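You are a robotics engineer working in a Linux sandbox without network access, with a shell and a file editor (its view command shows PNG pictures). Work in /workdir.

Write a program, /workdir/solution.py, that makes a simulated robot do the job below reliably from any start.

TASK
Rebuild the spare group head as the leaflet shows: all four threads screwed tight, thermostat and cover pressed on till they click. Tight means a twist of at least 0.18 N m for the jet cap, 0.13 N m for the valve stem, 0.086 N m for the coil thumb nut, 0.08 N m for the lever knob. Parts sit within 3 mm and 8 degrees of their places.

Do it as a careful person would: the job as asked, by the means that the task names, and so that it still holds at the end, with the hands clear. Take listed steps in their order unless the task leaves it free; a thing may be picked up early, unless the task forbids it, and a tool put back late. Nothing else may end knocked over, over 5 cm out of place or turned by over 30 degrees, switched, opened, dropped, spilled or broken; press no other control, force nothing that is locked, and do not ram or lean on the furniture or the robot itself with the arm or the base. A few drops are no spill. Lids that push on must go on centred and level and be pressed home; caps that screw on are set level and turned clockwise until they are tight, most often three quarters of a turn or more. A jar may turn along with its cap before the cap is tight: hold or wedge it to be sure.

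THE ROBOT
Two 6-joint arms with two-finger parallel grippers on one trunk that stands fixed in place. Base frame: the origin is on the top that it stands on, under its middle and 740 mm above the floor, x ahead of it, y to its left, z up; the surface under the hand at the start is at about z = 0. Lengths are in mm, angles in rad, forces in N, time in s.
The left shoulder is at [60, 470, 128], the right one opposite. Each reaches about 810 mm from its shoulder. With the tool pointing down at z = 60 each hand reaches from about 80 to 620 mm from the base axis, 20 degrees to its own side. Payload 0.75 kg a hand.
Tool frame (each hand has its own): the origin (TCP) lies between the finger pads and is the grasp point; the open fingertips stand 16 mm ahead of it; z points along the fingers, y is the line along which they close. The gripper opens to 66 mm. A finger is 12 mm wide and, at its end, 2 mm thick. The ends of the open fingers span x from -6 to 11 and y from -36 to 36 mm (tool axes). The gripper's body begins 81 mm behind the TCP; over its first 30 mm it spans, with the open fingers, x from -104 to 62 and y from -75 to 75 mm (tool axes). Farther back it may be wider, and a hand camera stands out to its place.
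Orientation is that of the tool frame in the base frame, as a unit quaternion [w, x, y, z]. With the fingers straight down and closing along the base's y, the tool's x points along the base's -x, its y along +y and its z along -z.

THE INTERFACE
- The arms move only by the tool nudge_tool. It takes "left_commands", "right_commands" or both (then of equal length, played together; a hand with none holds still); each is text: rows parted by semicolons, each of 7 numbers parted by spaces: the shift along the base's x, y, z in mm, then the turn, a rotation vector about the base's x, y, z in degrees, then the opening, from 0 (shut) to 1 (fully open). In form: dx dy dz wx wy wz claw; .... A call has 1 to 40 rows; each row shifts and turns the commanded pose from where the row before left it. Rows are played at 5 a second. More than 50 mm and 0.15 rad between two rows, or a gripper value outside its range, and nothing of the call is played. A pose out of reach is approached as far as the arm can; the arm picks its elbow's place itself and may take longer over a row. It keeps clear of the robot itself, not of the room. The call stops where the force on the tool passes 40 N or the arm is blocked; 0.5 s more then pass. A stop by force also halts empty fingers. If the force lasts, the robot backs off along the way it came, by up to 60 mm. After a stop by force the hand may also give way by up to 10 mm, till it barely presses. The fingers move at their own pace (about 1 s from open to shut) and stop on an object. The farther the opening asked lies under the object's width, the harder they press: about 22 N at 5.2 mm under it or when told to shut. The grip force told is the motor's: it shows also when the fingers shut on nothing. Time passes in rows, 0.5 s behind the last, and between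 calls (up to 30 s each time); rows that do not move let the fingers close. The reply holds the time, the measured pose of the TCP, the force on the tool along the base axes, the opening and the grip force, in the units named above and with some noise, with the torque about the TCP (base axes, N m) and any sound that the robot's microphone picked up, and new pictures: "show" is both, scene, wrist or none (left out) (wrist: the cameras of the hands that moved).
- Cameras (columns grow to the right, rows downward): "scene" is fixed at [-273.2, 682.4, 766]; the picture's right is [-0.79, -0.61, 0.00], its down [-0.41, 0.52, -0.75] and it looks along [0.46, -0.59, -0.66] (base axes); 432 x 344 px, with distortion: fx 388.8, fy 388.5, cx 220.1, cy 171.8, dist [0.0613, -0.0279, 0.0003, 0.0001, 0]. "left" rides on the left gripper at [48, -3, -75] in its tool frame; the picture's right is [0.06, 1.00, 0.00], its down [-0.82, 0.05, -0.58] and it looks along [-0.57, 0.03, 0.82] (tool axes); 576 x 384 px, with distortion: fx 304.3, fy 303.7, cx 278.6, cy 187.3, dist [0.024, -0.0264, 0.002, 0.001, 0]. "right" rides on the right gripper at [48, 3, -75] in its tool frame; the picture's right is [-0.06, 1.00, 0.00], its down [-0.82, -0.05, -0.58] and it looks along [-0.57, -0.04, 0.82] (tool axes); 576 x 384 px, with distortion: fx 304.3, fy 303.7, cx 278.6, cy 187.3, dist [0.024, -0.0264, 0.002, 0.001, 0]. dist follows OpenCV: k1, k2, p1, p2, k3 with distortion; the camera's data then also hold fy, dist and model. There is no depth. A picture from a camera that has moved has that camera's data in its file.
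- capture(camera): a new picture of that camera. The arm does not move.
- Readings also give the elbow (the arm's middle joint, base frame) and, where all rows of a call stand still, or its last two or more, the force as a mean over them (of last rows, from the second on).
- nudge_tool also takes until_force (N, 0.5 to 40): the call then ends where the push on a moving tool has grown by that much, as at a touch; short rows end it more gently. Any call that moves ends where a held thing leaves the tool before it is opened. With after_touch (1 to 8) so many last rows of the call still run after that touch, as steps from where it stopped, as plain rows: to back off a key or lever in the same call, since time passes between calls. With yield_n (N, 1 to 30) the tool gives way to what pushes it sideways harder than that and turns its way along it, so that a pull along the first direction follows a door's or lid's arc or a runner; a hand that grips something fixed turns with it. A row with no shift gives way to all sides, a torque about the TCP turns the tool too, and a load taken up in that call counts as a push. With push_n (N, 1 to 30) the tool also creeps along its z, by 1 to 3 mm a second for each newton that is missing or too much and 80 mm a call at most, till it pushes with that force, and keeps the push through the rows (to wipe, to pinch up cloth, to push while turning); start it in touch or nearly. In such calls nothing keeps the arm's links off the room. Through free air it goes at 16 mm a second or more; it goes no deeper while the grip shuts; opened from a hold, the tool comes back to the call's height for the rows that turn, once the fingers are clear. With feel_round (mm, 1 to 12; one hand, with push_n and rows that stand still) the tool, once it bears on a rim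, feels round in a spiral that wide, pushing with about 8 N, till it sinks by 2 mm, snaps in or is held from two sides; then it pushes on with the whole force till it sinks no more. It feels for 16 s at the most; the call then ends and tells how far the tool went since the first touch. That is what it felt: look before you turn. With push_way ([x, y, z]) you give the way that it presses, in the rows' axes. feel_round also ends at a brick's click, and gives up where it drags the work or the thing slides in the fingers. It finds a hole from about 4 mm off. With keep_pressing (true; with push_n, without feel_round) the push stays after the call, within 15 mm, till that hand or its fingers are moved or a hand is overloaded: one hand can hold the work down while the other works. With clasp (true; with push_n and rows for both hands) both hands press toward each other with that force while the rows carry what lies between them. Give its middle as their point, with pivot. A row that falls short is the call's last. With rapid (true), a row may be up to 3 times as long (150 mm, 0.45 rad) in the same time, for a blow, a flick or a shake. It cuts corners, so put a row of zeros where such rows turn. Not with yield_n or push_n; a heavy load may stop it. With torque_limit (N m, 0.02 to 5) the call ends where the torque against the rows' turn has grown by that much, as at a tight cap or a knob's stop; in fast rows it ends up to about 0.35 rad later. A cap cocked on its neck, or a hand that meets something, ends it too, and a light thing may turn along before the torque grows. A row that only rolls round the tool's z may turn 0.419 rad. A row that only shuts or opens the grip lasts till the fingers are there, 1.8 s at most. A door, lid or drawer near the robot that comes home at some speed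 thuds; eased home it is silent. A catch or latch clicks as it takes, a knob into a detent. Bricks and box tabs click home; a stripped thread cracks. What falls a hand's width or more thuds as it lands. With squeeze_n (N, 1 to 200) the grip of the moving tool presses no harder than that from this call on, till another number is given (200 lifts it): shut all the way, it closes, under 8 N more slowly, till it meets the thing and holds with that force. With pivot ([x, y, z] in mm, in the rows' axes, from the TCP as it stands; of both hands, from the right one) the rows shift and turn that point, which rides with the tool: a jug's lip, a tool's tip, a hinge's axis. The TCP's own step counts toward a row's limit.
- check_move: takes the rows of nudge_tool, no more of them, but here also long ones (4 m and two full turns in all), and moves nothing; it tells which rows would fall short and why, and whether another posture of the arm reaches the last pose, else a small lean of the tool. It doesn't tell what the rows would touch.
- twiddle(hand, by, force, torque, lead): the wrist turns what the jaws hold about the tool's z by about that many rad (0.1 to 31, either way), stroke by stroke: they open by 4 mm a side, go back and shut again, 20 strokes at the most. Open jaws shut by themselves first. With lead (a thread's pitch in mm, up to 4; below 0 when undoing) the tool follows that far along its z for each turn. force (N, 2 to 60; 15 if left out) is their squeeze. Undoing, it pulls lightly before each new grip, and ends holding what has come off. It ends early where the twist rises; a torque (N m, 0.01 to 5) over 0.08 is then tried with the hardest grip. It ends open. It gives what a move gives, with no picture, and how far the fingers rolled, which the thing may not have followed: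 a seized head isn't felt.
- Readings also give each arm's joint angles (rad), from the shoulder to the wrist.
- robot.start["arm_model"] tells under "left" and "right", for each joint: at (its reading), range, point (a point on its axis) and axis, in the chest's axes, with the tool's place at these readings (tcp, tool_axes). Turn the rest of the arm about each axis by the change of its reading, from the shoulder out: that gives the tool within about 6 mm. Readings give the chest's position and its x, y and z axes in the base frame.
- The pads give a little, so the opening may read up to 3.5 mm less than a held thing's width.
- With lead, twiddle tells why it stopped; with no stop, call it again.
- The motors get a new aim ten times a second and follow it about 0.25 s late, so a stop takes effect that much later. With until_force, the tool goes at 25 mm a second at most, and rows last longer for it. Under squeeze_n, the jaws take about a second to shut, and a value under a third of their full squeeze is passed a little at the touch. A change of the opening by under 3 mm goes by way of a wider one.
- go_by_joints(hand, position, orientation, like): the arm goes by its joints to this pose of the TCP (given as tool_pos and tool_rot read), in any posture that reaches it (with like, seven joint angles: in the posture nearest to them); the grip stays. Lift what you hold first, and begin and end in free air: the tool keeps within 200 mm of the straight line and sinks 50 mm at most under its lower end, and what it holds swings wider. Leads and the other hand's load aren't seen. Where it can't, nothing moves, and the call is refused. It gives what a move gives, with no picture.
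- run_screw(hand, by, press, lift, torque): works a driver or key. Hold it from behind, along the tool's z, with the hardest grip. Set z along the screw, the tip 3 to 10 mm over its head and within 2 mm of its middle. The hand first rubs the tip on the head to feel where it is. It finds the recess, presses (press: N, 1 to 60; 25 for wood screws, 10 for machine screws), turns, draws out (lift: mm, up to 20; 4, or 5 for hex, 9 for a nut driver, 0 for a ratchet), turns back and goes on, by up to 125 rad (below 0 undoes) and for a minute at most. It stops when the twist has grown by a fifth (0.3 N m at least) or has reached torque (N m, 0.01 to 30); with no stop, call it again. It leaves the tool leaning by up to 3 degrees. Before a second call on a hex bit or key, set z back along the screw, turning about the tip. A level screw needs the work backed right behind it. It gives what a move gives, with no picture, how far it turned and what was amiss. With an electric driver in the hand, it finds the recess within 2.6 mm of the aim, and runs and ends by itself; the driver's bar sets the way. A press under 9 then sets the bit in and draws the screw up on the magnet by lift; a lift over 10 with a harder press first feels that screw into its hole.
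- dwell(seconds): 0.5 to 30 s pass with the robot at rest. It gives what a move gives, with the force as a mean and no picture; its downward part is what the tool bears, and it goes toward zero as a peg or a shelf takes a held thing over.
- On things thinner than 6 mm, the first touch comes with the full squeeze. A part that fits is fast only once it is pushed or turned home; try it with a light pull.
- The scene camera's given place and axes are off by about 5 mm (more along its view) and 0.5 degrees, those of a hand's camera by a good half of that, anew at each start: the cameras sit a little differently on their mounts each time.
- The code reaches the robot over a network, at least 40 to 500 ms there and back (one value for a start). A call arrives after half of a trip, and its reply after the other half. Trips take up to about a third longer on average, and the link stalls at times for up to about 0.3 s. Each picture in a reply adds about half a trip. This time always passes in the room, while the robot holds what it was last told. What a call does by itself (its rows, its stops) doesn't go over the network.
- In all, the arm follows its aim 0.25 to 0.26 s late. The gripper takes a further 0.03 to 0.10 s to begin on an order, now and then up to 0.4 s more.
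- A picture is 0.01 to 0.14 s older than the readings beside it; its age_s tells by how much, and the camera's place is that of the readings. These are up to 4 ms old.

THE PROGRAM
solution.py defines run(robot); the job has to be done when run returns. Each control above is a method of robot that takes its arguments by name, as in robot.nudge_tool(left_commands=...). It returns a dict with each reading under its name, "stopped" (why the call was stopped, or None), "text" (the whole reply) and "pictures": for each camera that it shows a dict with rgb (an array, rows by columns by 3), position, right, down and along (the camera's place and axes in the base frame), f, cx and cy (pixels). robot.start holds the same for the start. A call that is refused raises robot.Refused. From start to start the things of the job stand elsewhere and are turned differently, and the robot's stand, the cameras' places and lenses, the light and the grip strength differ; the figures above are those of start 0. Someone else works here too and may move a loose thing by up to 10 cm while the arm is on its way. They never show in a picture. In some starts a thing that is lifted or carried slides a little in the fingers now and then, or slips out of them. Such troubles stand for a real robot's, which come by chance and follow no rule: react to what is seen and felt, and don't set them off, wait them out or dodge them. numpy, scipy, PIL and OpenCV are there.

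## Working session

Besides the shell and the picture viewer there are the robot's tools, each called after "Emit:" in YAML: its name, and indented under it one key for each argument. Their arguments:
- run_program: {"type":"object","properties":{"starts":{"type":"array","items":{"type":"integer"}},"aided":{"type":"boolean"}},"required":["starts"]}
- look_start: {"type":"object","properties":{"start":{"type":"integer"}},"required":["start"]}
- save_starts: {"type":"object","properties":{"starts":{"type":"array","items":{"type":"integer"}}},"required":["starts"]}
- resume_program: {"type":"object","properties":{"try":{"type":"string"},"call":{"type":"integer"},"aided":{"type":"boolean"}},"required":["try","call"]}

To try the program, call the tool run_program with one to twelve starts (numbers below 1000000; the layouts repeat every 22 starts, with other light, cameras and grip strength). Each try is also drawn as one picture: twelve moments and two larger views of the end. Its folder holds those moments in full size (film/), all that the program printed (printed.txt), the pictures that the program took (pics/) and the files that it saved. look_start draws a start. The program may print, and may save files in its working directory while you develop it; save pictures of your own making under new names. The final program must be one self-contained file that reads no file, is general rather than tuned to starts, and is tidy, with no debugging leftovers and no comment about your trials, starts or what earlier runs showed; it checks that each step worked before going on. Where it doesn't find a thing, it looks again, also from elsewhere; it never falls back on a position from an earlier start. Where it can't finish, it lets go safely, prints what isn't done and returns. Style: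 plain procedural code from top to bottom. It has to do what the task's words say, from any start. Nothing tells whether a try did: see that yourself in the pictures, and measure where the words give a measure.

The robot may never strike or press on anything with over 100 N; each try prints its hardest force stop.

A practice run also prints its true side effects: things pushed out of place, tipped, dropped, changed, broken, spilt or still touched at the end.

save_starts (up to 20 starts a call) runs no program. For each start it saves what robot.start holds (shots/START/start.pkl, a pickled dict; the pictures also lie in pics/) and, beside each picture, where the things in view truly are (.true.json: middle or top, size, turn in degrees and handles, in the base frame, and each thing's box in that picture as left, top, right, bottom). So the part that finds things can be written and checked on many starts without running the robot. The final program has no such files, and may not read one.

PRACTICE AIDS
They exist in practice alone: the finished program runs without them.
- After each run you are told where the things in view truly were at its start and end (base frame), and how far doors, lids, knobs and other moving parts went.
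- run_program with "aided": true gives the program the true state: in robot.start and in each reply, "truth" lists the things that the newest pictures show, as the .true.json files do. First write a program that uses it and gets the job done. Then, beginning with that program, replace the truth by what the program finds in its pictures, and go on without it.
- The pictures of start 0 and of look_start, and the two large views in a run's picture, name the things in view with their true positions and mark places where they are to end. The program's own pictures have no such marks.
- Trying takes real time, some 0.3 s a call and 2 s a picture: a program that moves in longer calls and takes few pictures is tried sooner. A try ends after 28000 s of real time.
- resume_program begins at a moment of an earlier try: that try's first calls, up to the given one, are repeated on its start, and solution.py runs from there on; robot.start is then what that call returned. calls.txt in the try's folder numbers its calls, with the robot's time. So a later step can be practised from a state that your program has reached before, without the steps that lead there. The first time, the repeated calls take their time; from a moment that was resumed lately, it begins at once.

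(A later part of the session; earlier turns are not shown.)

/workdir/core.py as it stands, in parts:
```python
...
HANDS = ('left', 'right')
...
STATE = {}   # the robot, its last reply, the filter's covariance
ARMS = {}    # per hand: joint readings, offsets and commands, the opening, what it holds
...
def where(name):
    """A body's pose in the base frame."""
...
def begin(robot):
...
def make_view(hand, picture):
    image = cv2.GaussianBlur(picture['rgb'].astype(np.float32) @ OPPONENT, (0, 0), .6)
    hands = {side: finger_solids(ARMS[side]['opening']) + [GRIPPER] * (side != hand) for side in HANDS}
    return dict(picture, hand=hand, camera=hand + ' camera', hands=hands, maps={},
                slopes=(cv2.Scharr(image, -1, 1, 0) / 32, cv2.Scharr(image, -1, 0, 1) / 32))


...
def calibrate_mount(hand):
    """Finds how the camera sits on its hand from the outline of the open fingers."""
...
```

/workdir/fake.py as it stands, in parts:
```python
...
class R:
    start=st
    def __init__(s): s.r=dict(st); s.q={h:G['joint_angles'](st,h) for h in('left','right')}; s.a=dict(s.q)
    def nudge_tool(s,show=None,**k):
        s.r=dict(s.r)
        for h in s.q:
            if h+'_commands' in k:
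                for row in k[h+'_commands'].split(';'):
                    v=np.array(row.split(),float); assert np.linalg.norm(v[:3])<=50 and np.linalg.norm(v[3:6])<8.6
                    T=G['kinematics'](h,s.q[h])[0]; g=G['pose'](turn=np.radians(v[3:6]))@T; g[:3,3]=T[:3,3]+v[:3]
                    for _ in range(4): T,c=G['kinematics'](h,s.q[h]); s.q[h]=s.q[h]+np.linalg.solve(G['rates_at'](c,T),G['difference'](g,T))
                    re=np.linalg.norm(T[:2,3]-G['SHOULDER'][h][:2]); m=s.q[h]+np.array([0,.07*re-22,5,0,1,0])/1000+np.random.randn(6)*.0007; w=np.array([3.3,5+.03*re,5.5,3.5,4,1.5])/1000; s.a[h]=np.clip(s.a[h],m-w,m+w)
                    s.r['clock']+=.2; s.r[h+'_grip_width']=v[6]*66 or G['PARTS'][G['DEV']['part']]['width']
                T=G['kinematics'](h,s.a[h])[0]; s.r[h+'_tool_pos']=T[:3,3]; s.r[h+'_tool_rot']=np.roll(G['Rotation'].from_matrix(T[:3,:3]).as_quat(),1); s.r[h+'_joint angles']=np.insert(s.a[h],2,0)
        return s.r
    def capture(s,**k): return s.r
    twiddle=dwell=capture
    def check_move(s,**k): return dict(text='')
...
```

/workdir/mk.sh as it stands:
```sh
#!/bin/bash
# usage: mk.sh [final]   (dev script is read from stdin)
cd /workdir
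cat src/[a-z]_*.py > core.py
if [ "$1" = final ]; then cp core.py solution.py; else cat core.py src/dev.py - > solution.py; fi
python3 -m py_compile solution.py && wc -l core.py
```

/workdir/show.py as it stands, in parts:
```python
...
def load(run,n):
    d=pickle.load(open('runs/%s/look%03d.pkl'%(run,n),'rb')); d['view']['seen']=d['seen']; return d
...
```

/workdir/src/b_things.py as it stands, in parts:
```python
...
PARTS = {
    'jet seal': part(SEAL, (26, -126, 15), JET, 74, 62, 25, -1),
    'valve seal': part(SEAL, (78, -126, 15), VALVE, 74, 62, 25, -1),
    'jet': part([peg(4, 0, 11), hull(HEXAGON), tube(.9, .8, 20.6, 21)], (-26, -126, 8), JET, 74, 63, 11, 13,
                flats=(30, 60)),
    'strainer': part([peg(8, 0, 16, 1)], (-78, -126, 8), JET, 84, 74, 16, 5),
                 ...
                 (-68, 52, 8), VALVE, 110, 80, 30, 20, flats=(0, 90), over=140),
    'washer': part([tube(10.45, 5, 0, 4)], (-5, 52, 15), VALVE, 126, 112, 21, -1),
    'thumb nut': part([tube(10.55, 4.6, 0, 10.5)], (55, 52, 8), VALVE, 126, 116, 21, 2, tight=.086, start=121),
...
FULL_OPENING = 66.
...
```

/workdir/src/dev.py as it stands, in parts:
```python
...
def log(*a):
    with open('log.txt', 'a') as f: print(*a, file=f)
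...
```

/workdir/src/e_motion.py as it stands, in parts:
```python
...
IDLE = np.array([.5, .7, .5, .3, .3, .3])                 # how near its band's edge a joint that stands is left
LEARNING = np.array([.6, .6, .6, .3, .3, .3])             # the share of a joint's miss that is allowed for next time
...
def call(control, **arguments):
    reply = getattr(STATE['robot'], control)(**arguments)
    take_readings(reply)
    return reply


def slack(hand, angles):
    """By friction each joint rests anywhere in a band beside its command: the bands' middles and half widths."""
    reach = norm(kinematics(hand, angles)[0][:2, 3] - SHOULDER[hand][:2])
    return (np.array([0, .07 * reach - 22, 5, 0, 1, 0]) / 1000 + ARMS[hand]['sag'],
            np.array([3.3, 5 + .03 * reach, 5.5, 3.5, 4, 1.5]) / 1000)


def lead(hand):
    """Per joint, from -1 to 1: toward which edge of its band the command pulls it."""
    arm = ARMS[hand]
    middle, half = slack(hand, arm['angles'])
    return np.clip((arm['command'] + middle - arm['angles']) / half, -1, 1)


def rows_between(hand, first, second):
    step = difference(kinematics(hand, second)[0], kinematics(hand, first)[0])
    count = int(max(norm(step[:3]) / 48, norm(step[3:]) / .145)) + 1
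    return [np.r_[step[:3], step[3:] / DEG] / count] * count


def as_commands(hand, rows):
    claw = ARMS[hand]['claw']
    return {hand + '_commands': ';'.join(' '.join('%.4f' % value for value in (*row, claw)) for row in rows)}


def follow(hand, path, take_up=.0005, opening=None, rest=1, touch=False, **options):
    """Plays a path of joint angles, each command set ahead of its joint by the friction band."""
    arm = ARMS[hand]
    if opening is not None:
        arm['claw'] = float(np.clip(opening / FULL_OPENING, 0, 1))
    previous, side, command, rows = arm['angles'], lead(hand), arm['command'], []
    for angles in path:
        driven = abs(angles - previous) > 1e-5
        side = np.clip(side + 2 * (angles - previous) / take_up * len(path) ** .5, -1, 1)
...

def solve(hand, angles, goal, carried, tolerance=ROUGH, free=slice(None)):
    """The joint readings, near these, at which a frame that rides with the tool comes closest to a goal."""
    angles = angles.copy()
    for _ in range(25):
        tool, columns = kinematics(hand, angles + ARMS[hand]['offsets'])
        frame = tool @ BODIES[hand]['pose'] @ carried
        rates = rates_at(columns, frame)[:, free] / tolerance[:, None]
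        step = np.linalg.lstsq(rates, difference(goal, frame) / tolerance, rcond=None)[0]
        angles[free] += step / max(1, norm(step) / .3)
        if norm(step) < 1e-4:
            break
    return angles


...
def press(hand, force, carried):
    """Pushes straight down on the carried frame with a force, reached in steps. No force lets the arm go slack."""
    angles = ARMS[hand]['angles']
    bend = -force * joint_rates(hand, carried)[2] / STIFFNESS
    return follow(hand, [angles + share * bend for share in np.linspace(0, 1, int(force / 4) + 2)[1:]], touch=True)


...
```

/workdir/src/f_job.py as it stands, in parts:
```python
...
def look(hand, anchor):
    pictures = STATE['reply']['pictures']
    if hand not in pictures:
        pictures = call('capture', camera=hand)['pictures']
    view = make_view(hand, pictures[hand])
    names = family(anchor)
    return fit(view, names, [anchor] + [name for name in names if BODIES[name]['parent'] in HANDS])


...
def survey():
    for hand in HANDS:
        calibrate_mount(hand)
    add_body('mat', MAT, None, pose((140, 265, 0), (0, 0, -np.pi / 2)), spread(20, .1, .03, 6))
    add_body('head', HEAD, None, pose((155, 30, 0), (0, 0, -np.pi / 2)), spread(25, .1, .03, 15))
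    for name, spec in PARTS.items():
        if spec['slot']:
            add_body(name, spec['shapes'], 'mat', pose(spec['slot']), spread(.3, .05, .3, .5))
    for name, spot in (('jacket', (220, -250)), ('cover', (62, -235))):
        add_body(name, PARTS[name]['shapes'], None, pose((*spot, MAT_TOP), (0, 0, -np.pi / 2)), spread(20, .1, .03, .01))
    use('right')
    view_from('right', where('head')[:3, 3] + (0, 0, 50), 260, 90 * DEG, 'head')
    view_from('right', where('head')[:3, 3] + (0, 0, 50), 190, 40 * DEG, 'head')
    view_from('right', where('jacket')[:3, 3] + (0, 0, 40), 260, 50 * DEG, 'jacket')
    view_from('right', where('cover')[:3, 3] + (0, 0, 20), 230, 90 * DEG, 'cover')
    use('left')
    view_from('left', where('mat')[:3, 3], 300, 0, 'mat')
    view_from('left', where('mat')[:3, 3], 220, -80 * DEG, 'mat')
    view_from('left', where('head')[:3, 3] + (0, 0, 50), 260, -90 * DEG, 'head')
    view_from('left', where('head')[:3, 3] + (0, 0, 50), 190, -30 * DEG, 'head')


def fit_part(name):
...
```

```bash
cd /workdir && python3 - <<'E'
import re
p='src/e_motion.py'; s=open(p).read()
a=s.index('def follow('); b=s.index('def solve(')
new='''def follow(hand, path, take_up=.0005, opening=None, rest=1, touch=False, relax=False, **options):
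    """Plays a path of joint angles, each command set ahead of its joint by the friction band."""
    arm = ARMS[hand]
    if opening is not None:
        arm['claw'] = float(np.clip(opening / FULL_OPENING, 0, 1))
    previous, side, command, rows = arm['angles'], lead(hand), arm['command'], []
    for angles in path:
        driven = abs(angles - previous) > 1e-5
        side = np.clip(side + 2 * (angles - previous) / take_up * len(path) ** .5, -1, 1)
        middle, half = slack(hand, angles)
        aim = np.where(driven | relax, angles - middle + half * side * np.where(driven, 1, IDLE), command)
        rows += rows_between(hand, command, aim)
        previous, command = angles, aim
    rows += [np.zeros(6)] * rest
    start = arm['angles']
    for first in range(0, len(rows), 40):
        reply = call('nudge_tool', **as_commands(hand, rows[first:first + 40]), **options)
        if reply['stopped'] or 'out of reach' in reply['text']:
            arm.update(command=arm['angles'], adrift=True)
            return False
    arm['command'] = command
    if path and not touch:
        asked, missed = previous - start, driven * (arm['angles'] - previous)
        stuck = driven & (abs(asked) > .0005) & ((arm['angles'] - start) * asked < .3 * asked ** 2)
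        if arm['adrift']:
            arm.update(command=command + missed, adrift=False)
        else:
            arm['sag'] = arm['sag'] + LEARNING * (missed.clip(-.015, .015) - .4 * stuck * side * half)
    return True


def anchor_command(hand):
    """Sets the commanded pose outright, to where the tool is, so that it is known exactly."""
    reply = STATE['reply']
    angles = ARMS[hand]['angles']
    call('go_by_joints', hand=hand, position=reply[hand + '_tool_pos'], orientation=reply[hand + '_tool_rot'],
         like=reply[hand + '_joint angles'])
    ARMS[hand].update(command=angles, adrift=False)


'''
s=s[:a]+new+s[b:]
s=s.replace("np.linspace(0, 1, int(force / 4) + 2)[1:]], touch=True)","np.linspace(0, 1, int(force / 4) + 2)[1:]], touch=True,\n                  relax=True)")
open(p,'w').write(s)
p='src/f_job.py'; s=open(p).read()
s=s.replace('''    pictures = STATE['reply']['pictures']
    if hand not in pictures:
        pictures = call('capture', camera=hand)['pictures']
    view = make_view(hand, pictures[hand])
''','''    if hand not in STATE['reply']['pictures']:
        follow(hand, [], show='wrist')
    view = make_view(hand, STATE['reply']['pictures'][hand])
''')
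s=s.replace("        call('capture', camera=hand)\n","").replace("    call('capture', camera=hand)\n","")
s=s.replace('''        calibrate_mount(hand)
''','''        calibrate_mount(hand)
    for hand in HANDS:
        anchor_command(hand)
''')
open(p,'w').write(s)
p='src/b_things.py'; s=open(p).read()
s=s.replace("JET, 74, 62, 25, -1)","JET, 74, 62, 25, 0)").replace("VALVE, 74, 62, 25, -1)","VALVE, 74, 62, 25, 0)").replace("112, 21, -1)","112, 21, 0)")
open(p,'w').write(s)
p='fake.py'; s=open(p).read()
s=s.replace("twiddle=dwell=capture","twiddle=dwell=go_by_joints=capture")
open(p,'w').write(s)
E
./mk.sh <<'E'
def script(robot):
    log(os.getcwd(), time.time())
    begin(robot); survey()
    k = int(os.getcwd().split('start')[-1]) if 'start' in os.getcwd() else -1
    names = list(PARTS)
    todo = {0: names[:5], 5: names[5:8] + names[12:15], 6: names[8:12], 7: names[15:]}.get(k, names)
    try:
        for name in todo: fit_part(name)
    finally: log(time.time())
E
OPENBLAS_NUM_THREADS=1 python3 fake.py; tail -3 /tmp/fk/log.txt; cat runs/011_start0/printed.txt | head; head -5 runs/011_start0/calls.txt; ls -la runs/
```

```text
1068 core.py
  360 fingers 60.0 -> 60.0 F0.1
1797874045.3942459
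END calls 360 clock 336.9999999999894 cpu 32.952694515
1 5.3 s nudge_tool
2 6.6 s nudge_tool
3 7.8 s nudge_tool
4 9.0 s nudge_tool
5 10.2 s nudge_tool
total 52
drwxr-xr-x 13 agent agent 4096 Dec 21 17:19 .
drwxr-xr-x  9 agent agent 4096 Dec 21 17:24 ..
drwxr-xr-x  2 agent agent 4096 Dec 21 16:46 003_start0
drwxr-xr-x  2 agent agent 4096 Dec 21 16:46 004_start0
drwxr-xr-x  2 agent agent 4096 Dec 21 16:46 005_start2
drwxr-xr-x  2 agent agent 4096 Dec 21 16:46 006_start0
drwxr-xr-x  2 agent agent 4096 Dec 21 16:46 007_start3
drwxr-xr-x  2 agent agent 4096 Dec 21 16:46 007_start4
drwxr-xr-x  4 agent agent 4096 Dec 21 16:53 008_start0
drwxr-xr-x  4 agent agent 4096 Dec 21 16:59 009_start0
drwxr-xr-x  4 agent agent 4096 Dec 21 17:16 010_start0
drwxr-xr-x  4 agent agent 4096 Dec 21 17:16 010_start5
drwxr-xr-x  4 agent agent 4096 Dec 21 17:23 011_start0
```

```bash
cd /workdir && python3 - <<'E'
import pickle,numpy as np
for k in range(20):
    s=pickle.load(open('shots/%d/start.pkl'%k,'rb')); print(k,s['left_tool_pos'],s['right_tool_pos'],s['left_tool_rot'],s['right_tool_rot'])
E
cat >> src/dev.py <<'E'
def which(robot):
    d = [norm(np.subtract(s['left_tool_pos'] + s['right_tool_pos'], robot.start['left_tool_pos'] + robot.start['right_tool_pos'])) + abs(s['pictures']['scene']['f'] - robot.start['pictures']['scene']['f']) for s in (pickle.load(open('/workdir/shots/%d/start.pkl' % k, 'rb')) for k in range(20))]
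    return int(np.argmin(d))
E
./mk.sh <<'E'
def script(robot):
    k = which(robot); log(os.getcwd(), time.time(), k)
    begin(robot); survey()
    names = list(PARTS)
    todo = {0: names[:5], 5: names[5:8] + names[12:15], 6: names[8:12], 7: names[15:]}.get(k, names)
    try:
        for name in todo: fit_part(name)
    finally: log(time.time())
E
OPENBLAS_NUM_THREADS=1 python3 fake.py; tail -3 /tmp/fk/log.txt
```

```text
0 [303.0, 396.7, 266.4] [395.7, -470.4, 204.7] [-0.004, 0.0, 1.0, 0.002] [-0.005, -0.002, 1.0, -0.001]
1 [328.6, 456.0, 323.6] [396.3, -470.7, 204.6] [-0.003, 0.0, 1.0, 0.002] [-0.004, -0.002, 1.0, -0.001]
2 [277.9, 313.2, 337.4] [395.9, -469.8, 204.1] [-0.003, 0.0, 1.0, 0.002] [-0.005, 0.001, 1.0, -0.001]
3 [324.0, 455.3, 319.1] [395.8, -470.8, 204.6] [-0.003, 0.001, 1.0, 0.0] [-0.005, -0.001, 1.0, -0.001]
4 [304.4, 363.6, 335.8] [396.1, -469.1, 204.7] [-0.003, 0.001, 1.0, 0.001] [-0.004, -0.003, 1.0, 0.001]
5 [285.8, 306.0, 338.6] [395.9, -470.3, 204.9] [-0.002, 0.001, 1.0, 0.002] [-0.004, -0.001, 1.0, 0.001]
6 [274.7, 404.9, 281.3] [395.7, -469.4, 204.0] [-0.003, 0.001, 1.0, 0.002] [-0.005, 0.0, 1.0, 0.001]
7 [329.1, 482.9, 311.7] [395.8, -470.8, 204.9] [-0.004, -0.001, 1.0, 0.001] [-0.004, -0.001, 1.0, -0.001]
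8 [315.5, 422.4, 256.9] [396.0, -470.1, 204.7] [-0.004, 0.0, 1.0, 0.002] [-0.004, 0.0, 1.0, -0.002]
9 [268.5, 416.5, 298.8] [395.6, -470.0, 204.7] [-0.003, 0.001, 1.0, 0.002] [-0.004, -0.003, 1.0, -0.001]
10 [322.8, 411.3, 287.8] [395.7, -470.6, 204.5] [-0.004, 0.0, 1.0, 0.002] [-0.006, -0.001, 1.0, -0.001]
11 [265.7, 402.7, 298.4] [395.8, -469.9, 204.9] [-0.004, 0.0, 1.0, 0.001] [-0.004, -0.001, 1.0, 0.001]
12 [389.3, 435.0, 294.3] [395.9, -471.1, 204.4] [-0.004, 0.001, 1.0, 0.002] [-0.005, 0.0, 1.0, -0.002]
13 [319.2, 463.6, 275.4] [395.9, -469.8, 205.2] [-0.003, 0.0, 1.0, 0.002] [-0.003, 0.001, 1.0, 0.0]
14 [298.4, 379.6, 258.8] [396.1, -470.4, 204.4] [-0.003, 0.0, 1.0, 0.002] [-0.005, -0.001, 1.0, -0.001]
15 [294.0, 355.3, 341.3] [395.7, -469.4, 204.5] [-0.003, 0.0, 1.0, 0.002] [-0.005, 0.001, 1.0, 0.0]
16 [330.0, 474.2, 267.7] [396.0, -470.3, 205.1] [-0.003, -0.001, 1.0, 0.001] [-0.004, 0.001, 1.0, -0.001]
17 [379.2, 441.3, 282.7] [396.2, -470.3, 205.2] [-0.005, 0.0, 1.0, 0.002] [-0.003, -0.002, 1.0, -0.001]
18 [370.1, 468.3, 262.5] [396.0, -469.9, 204.5] [-0.004, 0.0, 1.0, 0.001] [-0.004, 0.002, 1.0, 0.001]
19 [283.2, 393.3, 290.9] [395.7, -470.2, 204.3] [-0.003, 0.001, 1.0, 0.002] [-0.005, 0.002, 1.0, -0.001]
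1068 core.py
  102 fingers 60.0 -> 60.0 F0.0
1797874068.5044684
END calls 102 clock 110.80000000000103 cpu 11.036438106
```

Emit:
run_program:
  starts: [0,5,6,7]
  aided: true

```text
start 0: the program ran to its end; ended at 286 s after 135 calls; force stops 0; side effects: none; picture: runs/012_start0/film.png
truly, at the start (base frame, mm): spare group head middle [143.0, 5.0, 50.0], turned -90.0 degrees; red seal middle [12.0, 239.0, 17.0], turned -90.0 degrees; red seal middle [12.0, 187.0, 17.0], turned -90.0 degrees; brass jet middle [12.0, 291.0, 19.0], turned -90.0 degrees; mesh strainer middle [12.0, 343.0, 16.0], turned -90.0 degrees; valve plunger middle [68.0, 291.0, 25.0], turned -90.0 degrees; valve spring middle [68.0, 239.0, 15.0], turned -90.0 degrees; heater cartridge middle [124.0, 343.0, 27.0], turned -90.0 degrees; heater cartridge middle [124.0, 291.0, 27.0], turned -90.0 degrees; temperature probe middle [124.0, 239.0, 28.0], turned -90.0 degrees; chrome jacket middle [220.0, -245.0, 48.0], turned -90.0 degrees; jet cap middle [68.0, 343.0, 23.0], turned -90.0 degrees; valve stem middle [68.0, 187.0, 38.0], turned -90.0 degrees; safety thermostat middle [124.0, 187.0, 18.0], turned -90.0 degrees; coil thumb nut middle [190.0, 210.0, 14.0], turned -90.0 degrees; group cover middle [62.0, -231.0, 25.0], turned -90.0 degrees
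truly, at the end (base frame, mm): spare group head middle [143.0, 5.0, 50.0], turned -90.0 degrees; red seal middle [143.0, -6.0, 64.0], turned -73.0 degrees; red seal middle [144.0, 49.0, 64.0], turned -91.0 degrees; valve plunger middle [69.0, 294.0, 25.0], turned -91.0 degrees; valve spring middle [68.0, 242.0, 15.0], turned -91.0 degrees; heater cartridge middle [125.0, 346.0, 27.0], turned -91.0 degrees; heater cartridge middle [125.0, 294.0, 27.0], turned -91.0 degrees; temperature probe middle [124.0, 242.0, 28.0], turned -91.0 degrees; solenoid coil middle [191.0, 335.0, 24.0], turned -91.0 degrees; thick washer middle [190.0, 272.0, 17.0], turned -91.0 degrees; chrome jacket middle [220.0, -245.0, 48.0], turned -90.0 degrees; jet cap middle [143.0, -6.0, 82.0], turned -53.0 degrees; valve stem middle [68.0, 190.0, 38.0], turned -90.0 degrees; safety thermostat middle [124.0, 189.0, 18.0], turned -91.0 degrees; coil thumb nut middle [190.0, 212.0, 14.0], turned -91.0 degrees; group cover middle [62.0, -231.0, 25.0], turned -90.0 degrees

start 5: the program ran to its end; ended at 135 s after 69 calls; force stops 0; side effects: spare stem is still touched; picture: runs/012_start5/film.png
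truly, at the start (base frame, mm): spare group head middle [167.0, -7.0, 50.0], turned -101.0 degrees; red seal middle [9.0, 246.0, 17.0], turned -91.0 degrees; red seal middle [8.0, 194.0, 17.0], turned -91.0 degrees; brass jet middle [10.0, 298.0, 19.0], turned -91.0 degrees; mesh strainer middle [11.0, 350.0, 16.0], turned -91.0 degrees; valve plunger middle [66.0, 296.0, 25.0], turned -91.0 degrees; valve spring middle [65.0, 244.0, 15.0], turned -91.0 degrees; heater cartridge middle [123.0, 347.0, 27.0], turned -91.0 degrees; heater cartridge middle [122.0, 295.0, 27.0], turned -91.0 degrees; temperature probe middle [121.0, 243.0, 28.0], turned -91.0 degrees; solenoid coil middle [189.0, 336.0, 24.0], turned -91.0 degrees; thick washer middle [188.0, 273.0, 17.0], turned -91.0 degrees; chrome jacket middle [233.0, -248.0, 48.0], turned -90.0 degrees; jet cap middle [67.0, 348.0, 23.0], turned -91.0 degrees; valve stem middle [64.0, 192.0, 38.0], turned -91.0 degrees; safety thermostat middle [120.0, 191.0, 18.0], turned -91.0 degrees
truly, at the end (base frame, mm): spare group head middle [167.0, -7.0, 50.0], turned -101.0 degrees; red seal middle [9.0, 246.0, 17.0], turned -91.0 degrees; red seal middle [8.0, 194.0, 17.0], turned -91.0 degrees; brass jet middle [10.0, 298.0, 19.0], turned -91.0 degrees; mesh strainer middle [11.0, 350.0, 16.0], turned -91.0 degrees; valve plunger middle [176.0, 36.0, 79.0], turned -102.0 degrees; heater cartridge middle [123.0, 348.0, 27.0], turned -91.0 degrees; heater cartridge middle [122.0, 296.0, 27.0], turned -91.0 degrees; temperature probe middle [121.0, 244.0, 28.0], turned -91.0 degrees; solenoid coil middle [189.0, 336.0, 24.0], turned -91.0 degrees; thick washer middle [187.0, 273.0, 17.0], turned -91.0 degrees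; chrome jacket middle [233.0, -248.0, 48.0], turned -90.0 degrees; jet cap middle [67.0, 349.0, 23.0], turned -91.0 degrees; valve stem middle [177.0, 36.0, 138.0], turned -101.0 degrees; safety thermostat middle [119.0, 192.0, 18.0], turned -91.0 degrees; coil thumb nut middle [186.0, 213.0, 14.0], turned -91.0 degrees
^^^
  File "solution.py", line 1157, in script
    for name in todo: fit_part(name)
                      ~~~~~~~~^^^^^^
  File "solution.py", line 1055, in fit_part
    insert(hand, name)
    ~~~~~~^^^^^^^^^^^^
  File "solution.py", line 1131, in g
    checkpoint(name + ' ' + ' '.join(x for x in a if isinstance(x, str))); return f(*a, **k)
                                                                                  ~^^^^^^^^^
  File "solution.py", line 969, in insert
    raise Trouble(f'the {name} slipped out of the fingers')
<run_path>.Trouble: the valve stem slipped out of the fingers

start 6: the program ran to its end; ended at 195 s after 102 calls; force stops 0; side effects: spare thermostat is still touched; picture: runs/012_start6/film.png
truly, at the start (base frame, mm): spare group head middle [137.0, 42.0, 50.0], turned -94.0 degrees; red seal middle [12.0, 239.0, 17.0], turned -90.0 degrees; red seal middle [12.0, 187.0, 17.0], turned -90.0 degrees; brass jet middle [12.0, 291.0, 19.0], turned -90.0 degrees; mesh strainer middle [12.0, 343.0, 16.0], turned -90.0 degrees; valve plunger middle [68.0, 291.0, 25.0], turned -90.0 degrees; valve spring middle [68.0, 239.0, 15.0], turned -90.0 degrees; heater cartridge middle [124.0, 343.0, 27.0], turned -90.0 degrees; heater cartridge middle [124.0, 291.0, 27.0], turned -90.0 degrees; temperature probe middle [124.0, 239.0, 28.0], turned -90.0 degrees; solenoid coil middle [190.0, 333.0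, 24.0], turned -90.0 degrees; thick washer middle [190.0, 270.0, 17.0], turned -90.0 degrees; chrome jacket middle [209.0, -246.0, 48.0], turned -90.0 degrees; jet cap middle [68.0, 343.0, 23.0], turned -90.0 degrees; valve stem middle [68.0, 187.0, 38.0], turned -90.0 degrees; safety thermostat middle [124.0, 187.0, 18.0], turned -90.0 degrees
truly, at the end (base frame, mm): spare group head middle [137.0, 42.0, 50.0], turned -94.0 degrees; red seal middle [12.0, 240.0, 17.0], turned -90.0 degrees; red seal middle [12.0, 188.0, 17.0], turned -90.0 degrees; brass jet middle [12.0, 292.0, 19.0], turned -90.0 degrees; mesh strainer middle [12.0, 344.0, 16.0], turned -90.0 degrees; valve plunger middle [68.0, 292.0, 25.0], turned -90.0 degrees; valve spring middle [68.0, 240.0, 15.0], turned -90.0 degrees; heater cartridge middle [177.0, 73.0, 82.0], turned -94.0 degrees; heater cartridge middle [175.0, 41.0, 82.0], turned -94.0 degrees; temperature probe middle [124.0, 240.0, 28.0], turned -90.0 degrees; solenoid coil middle [190.0, 334.0, 24.0], turned -90.0 degrees; thick washer middle [190.0, 271.0, 17.0], turned -90.0 degrees; chrome jacket middle [209.0, -246.0, 48.0], turned -90.0 degrees; jet cap middle [68.0, 344.0, 23.0], turned -90.0 degrees; valve stem middle [68.0, 188.0, 38.0], turned -90.0 degrees; safety thermostat middle [98.0, 47.0, 89.0], turned -94.0 degrees
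e)
                      ~~~~~~~~^^^^^^
  File "solution.py", line 1055, in fit_part
    insert(hand, name)
    ~~~~~~^^^^^^^^^^^^
  File "solution.py", line 1131, in g
    checkpoint(name + ' ' + ' '.join(x for x in a if isinstance(x, str))); return f(*a, **k)
                                                                                  ~^^^^^^^^^
  File "solution.py", line 971, in insert
    enter(hand, name)
    ~~~~~^^^^^^^^^^^^
  File "solution.py", line 961, in enter
    raise Trouble(f'the {name} does not enter its place')
<run_path>.Trouble: the thermostat does not enter its place

start 7: the program ran to its end; ended at 208 s after 100 calls; force stops 1, the hardest at 49 N; side effects: spare knob is still touched; picture: runs/012_start7/film.png
truly, at the start (base frame, mm): spare group head middle [173.0, 14.0, 50.0], turned -85.0 degrees; red seal middle [12.0, 239.0, 17.0], turned -90.0 degrees; red seal middle [12.0, 187.0, 17.0], turned -90.0 degrees; brass jet middle [12.0, 291.0, 19.0], turned -90.0 degrees; mesh strainer middle [12.0, 343.0, 16.0], turned -90.0 degrees; valve plunger middle [68.0, 291.0, 25.0], turned -90.0 degrees; valve spring middle [68.0, 239.0, 15.0], turned -90.0 degrees; heater cartridge middle [124.0, 343.0, 27.0], turned -90.0 degrees; heater cartridge middle [124.0, 291.0, 27.0], turned -90.0 degrees; temperature probe middle [124.0, 239.0, 28.0], turned -90.0 degrees; solenoid coil middle [190.0, 333.0, 24.0], turned -90.0 degrees; thick washer middle [190.0, 270.0, 17.0], turned -90.0 degrees; chrome jacket middle [215.0, -270.0, 48.0], turned -99.0 degrees; jet cap middle [68.0, 343.0, 23.0], turned -90.0 degrees; valve stem middle [68.0, 187.0, 38.0], turned -90.0 degrees; safety thermostat middle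 [124.0, 187.0, 18.0], turned -90.0 degrees
truly, at the end (base frame, mm): spare group head middle [173.0, 14.0, 50.0], turned -85.0 degrees; red seal middle [12.0, 239.0, 17.0], turned -90.0 degrees; red seal middle [12.0, 187.0, 17.0], turned -90.0 degrees; brass jet middle [12.0, 291.0, 19.0], turned -90.0 degrees; mesh strainer middle [12.0, 343.0, 16.0], turned -90.0 degrees; valve plunger middle [68.0, 291.0, 25.0], turned -90.0 degrees; valve spring middle [68.0, 239.0, 15.0], turned -90.0 degrees; heater cartridge middle [124.0, 343.0, 27.0], turned -90.0 degrees; heater cartridge middle [124.0, 291.0, 27.0], turned -90.0 degrees; temperature probe middle [124.0, 239.0, 28.0], turned -90.0 degrees; solenoid coil middle [190.0, 333.0, 24.0], turned -90.0 degrees; thick washer middle [190.0, 270.0, 17.0], turned -90.0 degrees; chrome jacket middle [171.0, 34.0, 90.0], turned -99.0 degrees; jet cap middle [68.0, 343.0, 23.0], turned -90.0 degrees; valve stem middle [68.0, 187.0, 38.0], turned -90.0 degrees; safety thermostat middle [124.0, 187.0, 18.0], turned -90.0 degrees
e)
                      ~~~~~~~~^^^^^^
  File "solution.py", line 1055, in fit_part
    insert(hand, name)
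    ~~~~~~^^^^^^^^^^^^
  File "solution.py", line 1131, in g
    checkpoint(name + ' ' + ' '.join(x for x in a if isinstance(x, str))); return f(*a, **k)
                                                                                  ~^^^^^^^^^
  File "solution.py", line 971, in insert
    enter(hand, name)
    ~~~~~^^^^^^^^^^^^
  File "solution.py", line 961, in enter
    raise Trouble(f'the {name} does not enter its place')
<run_path>.Trouble: the lever knob does not enter its place
```

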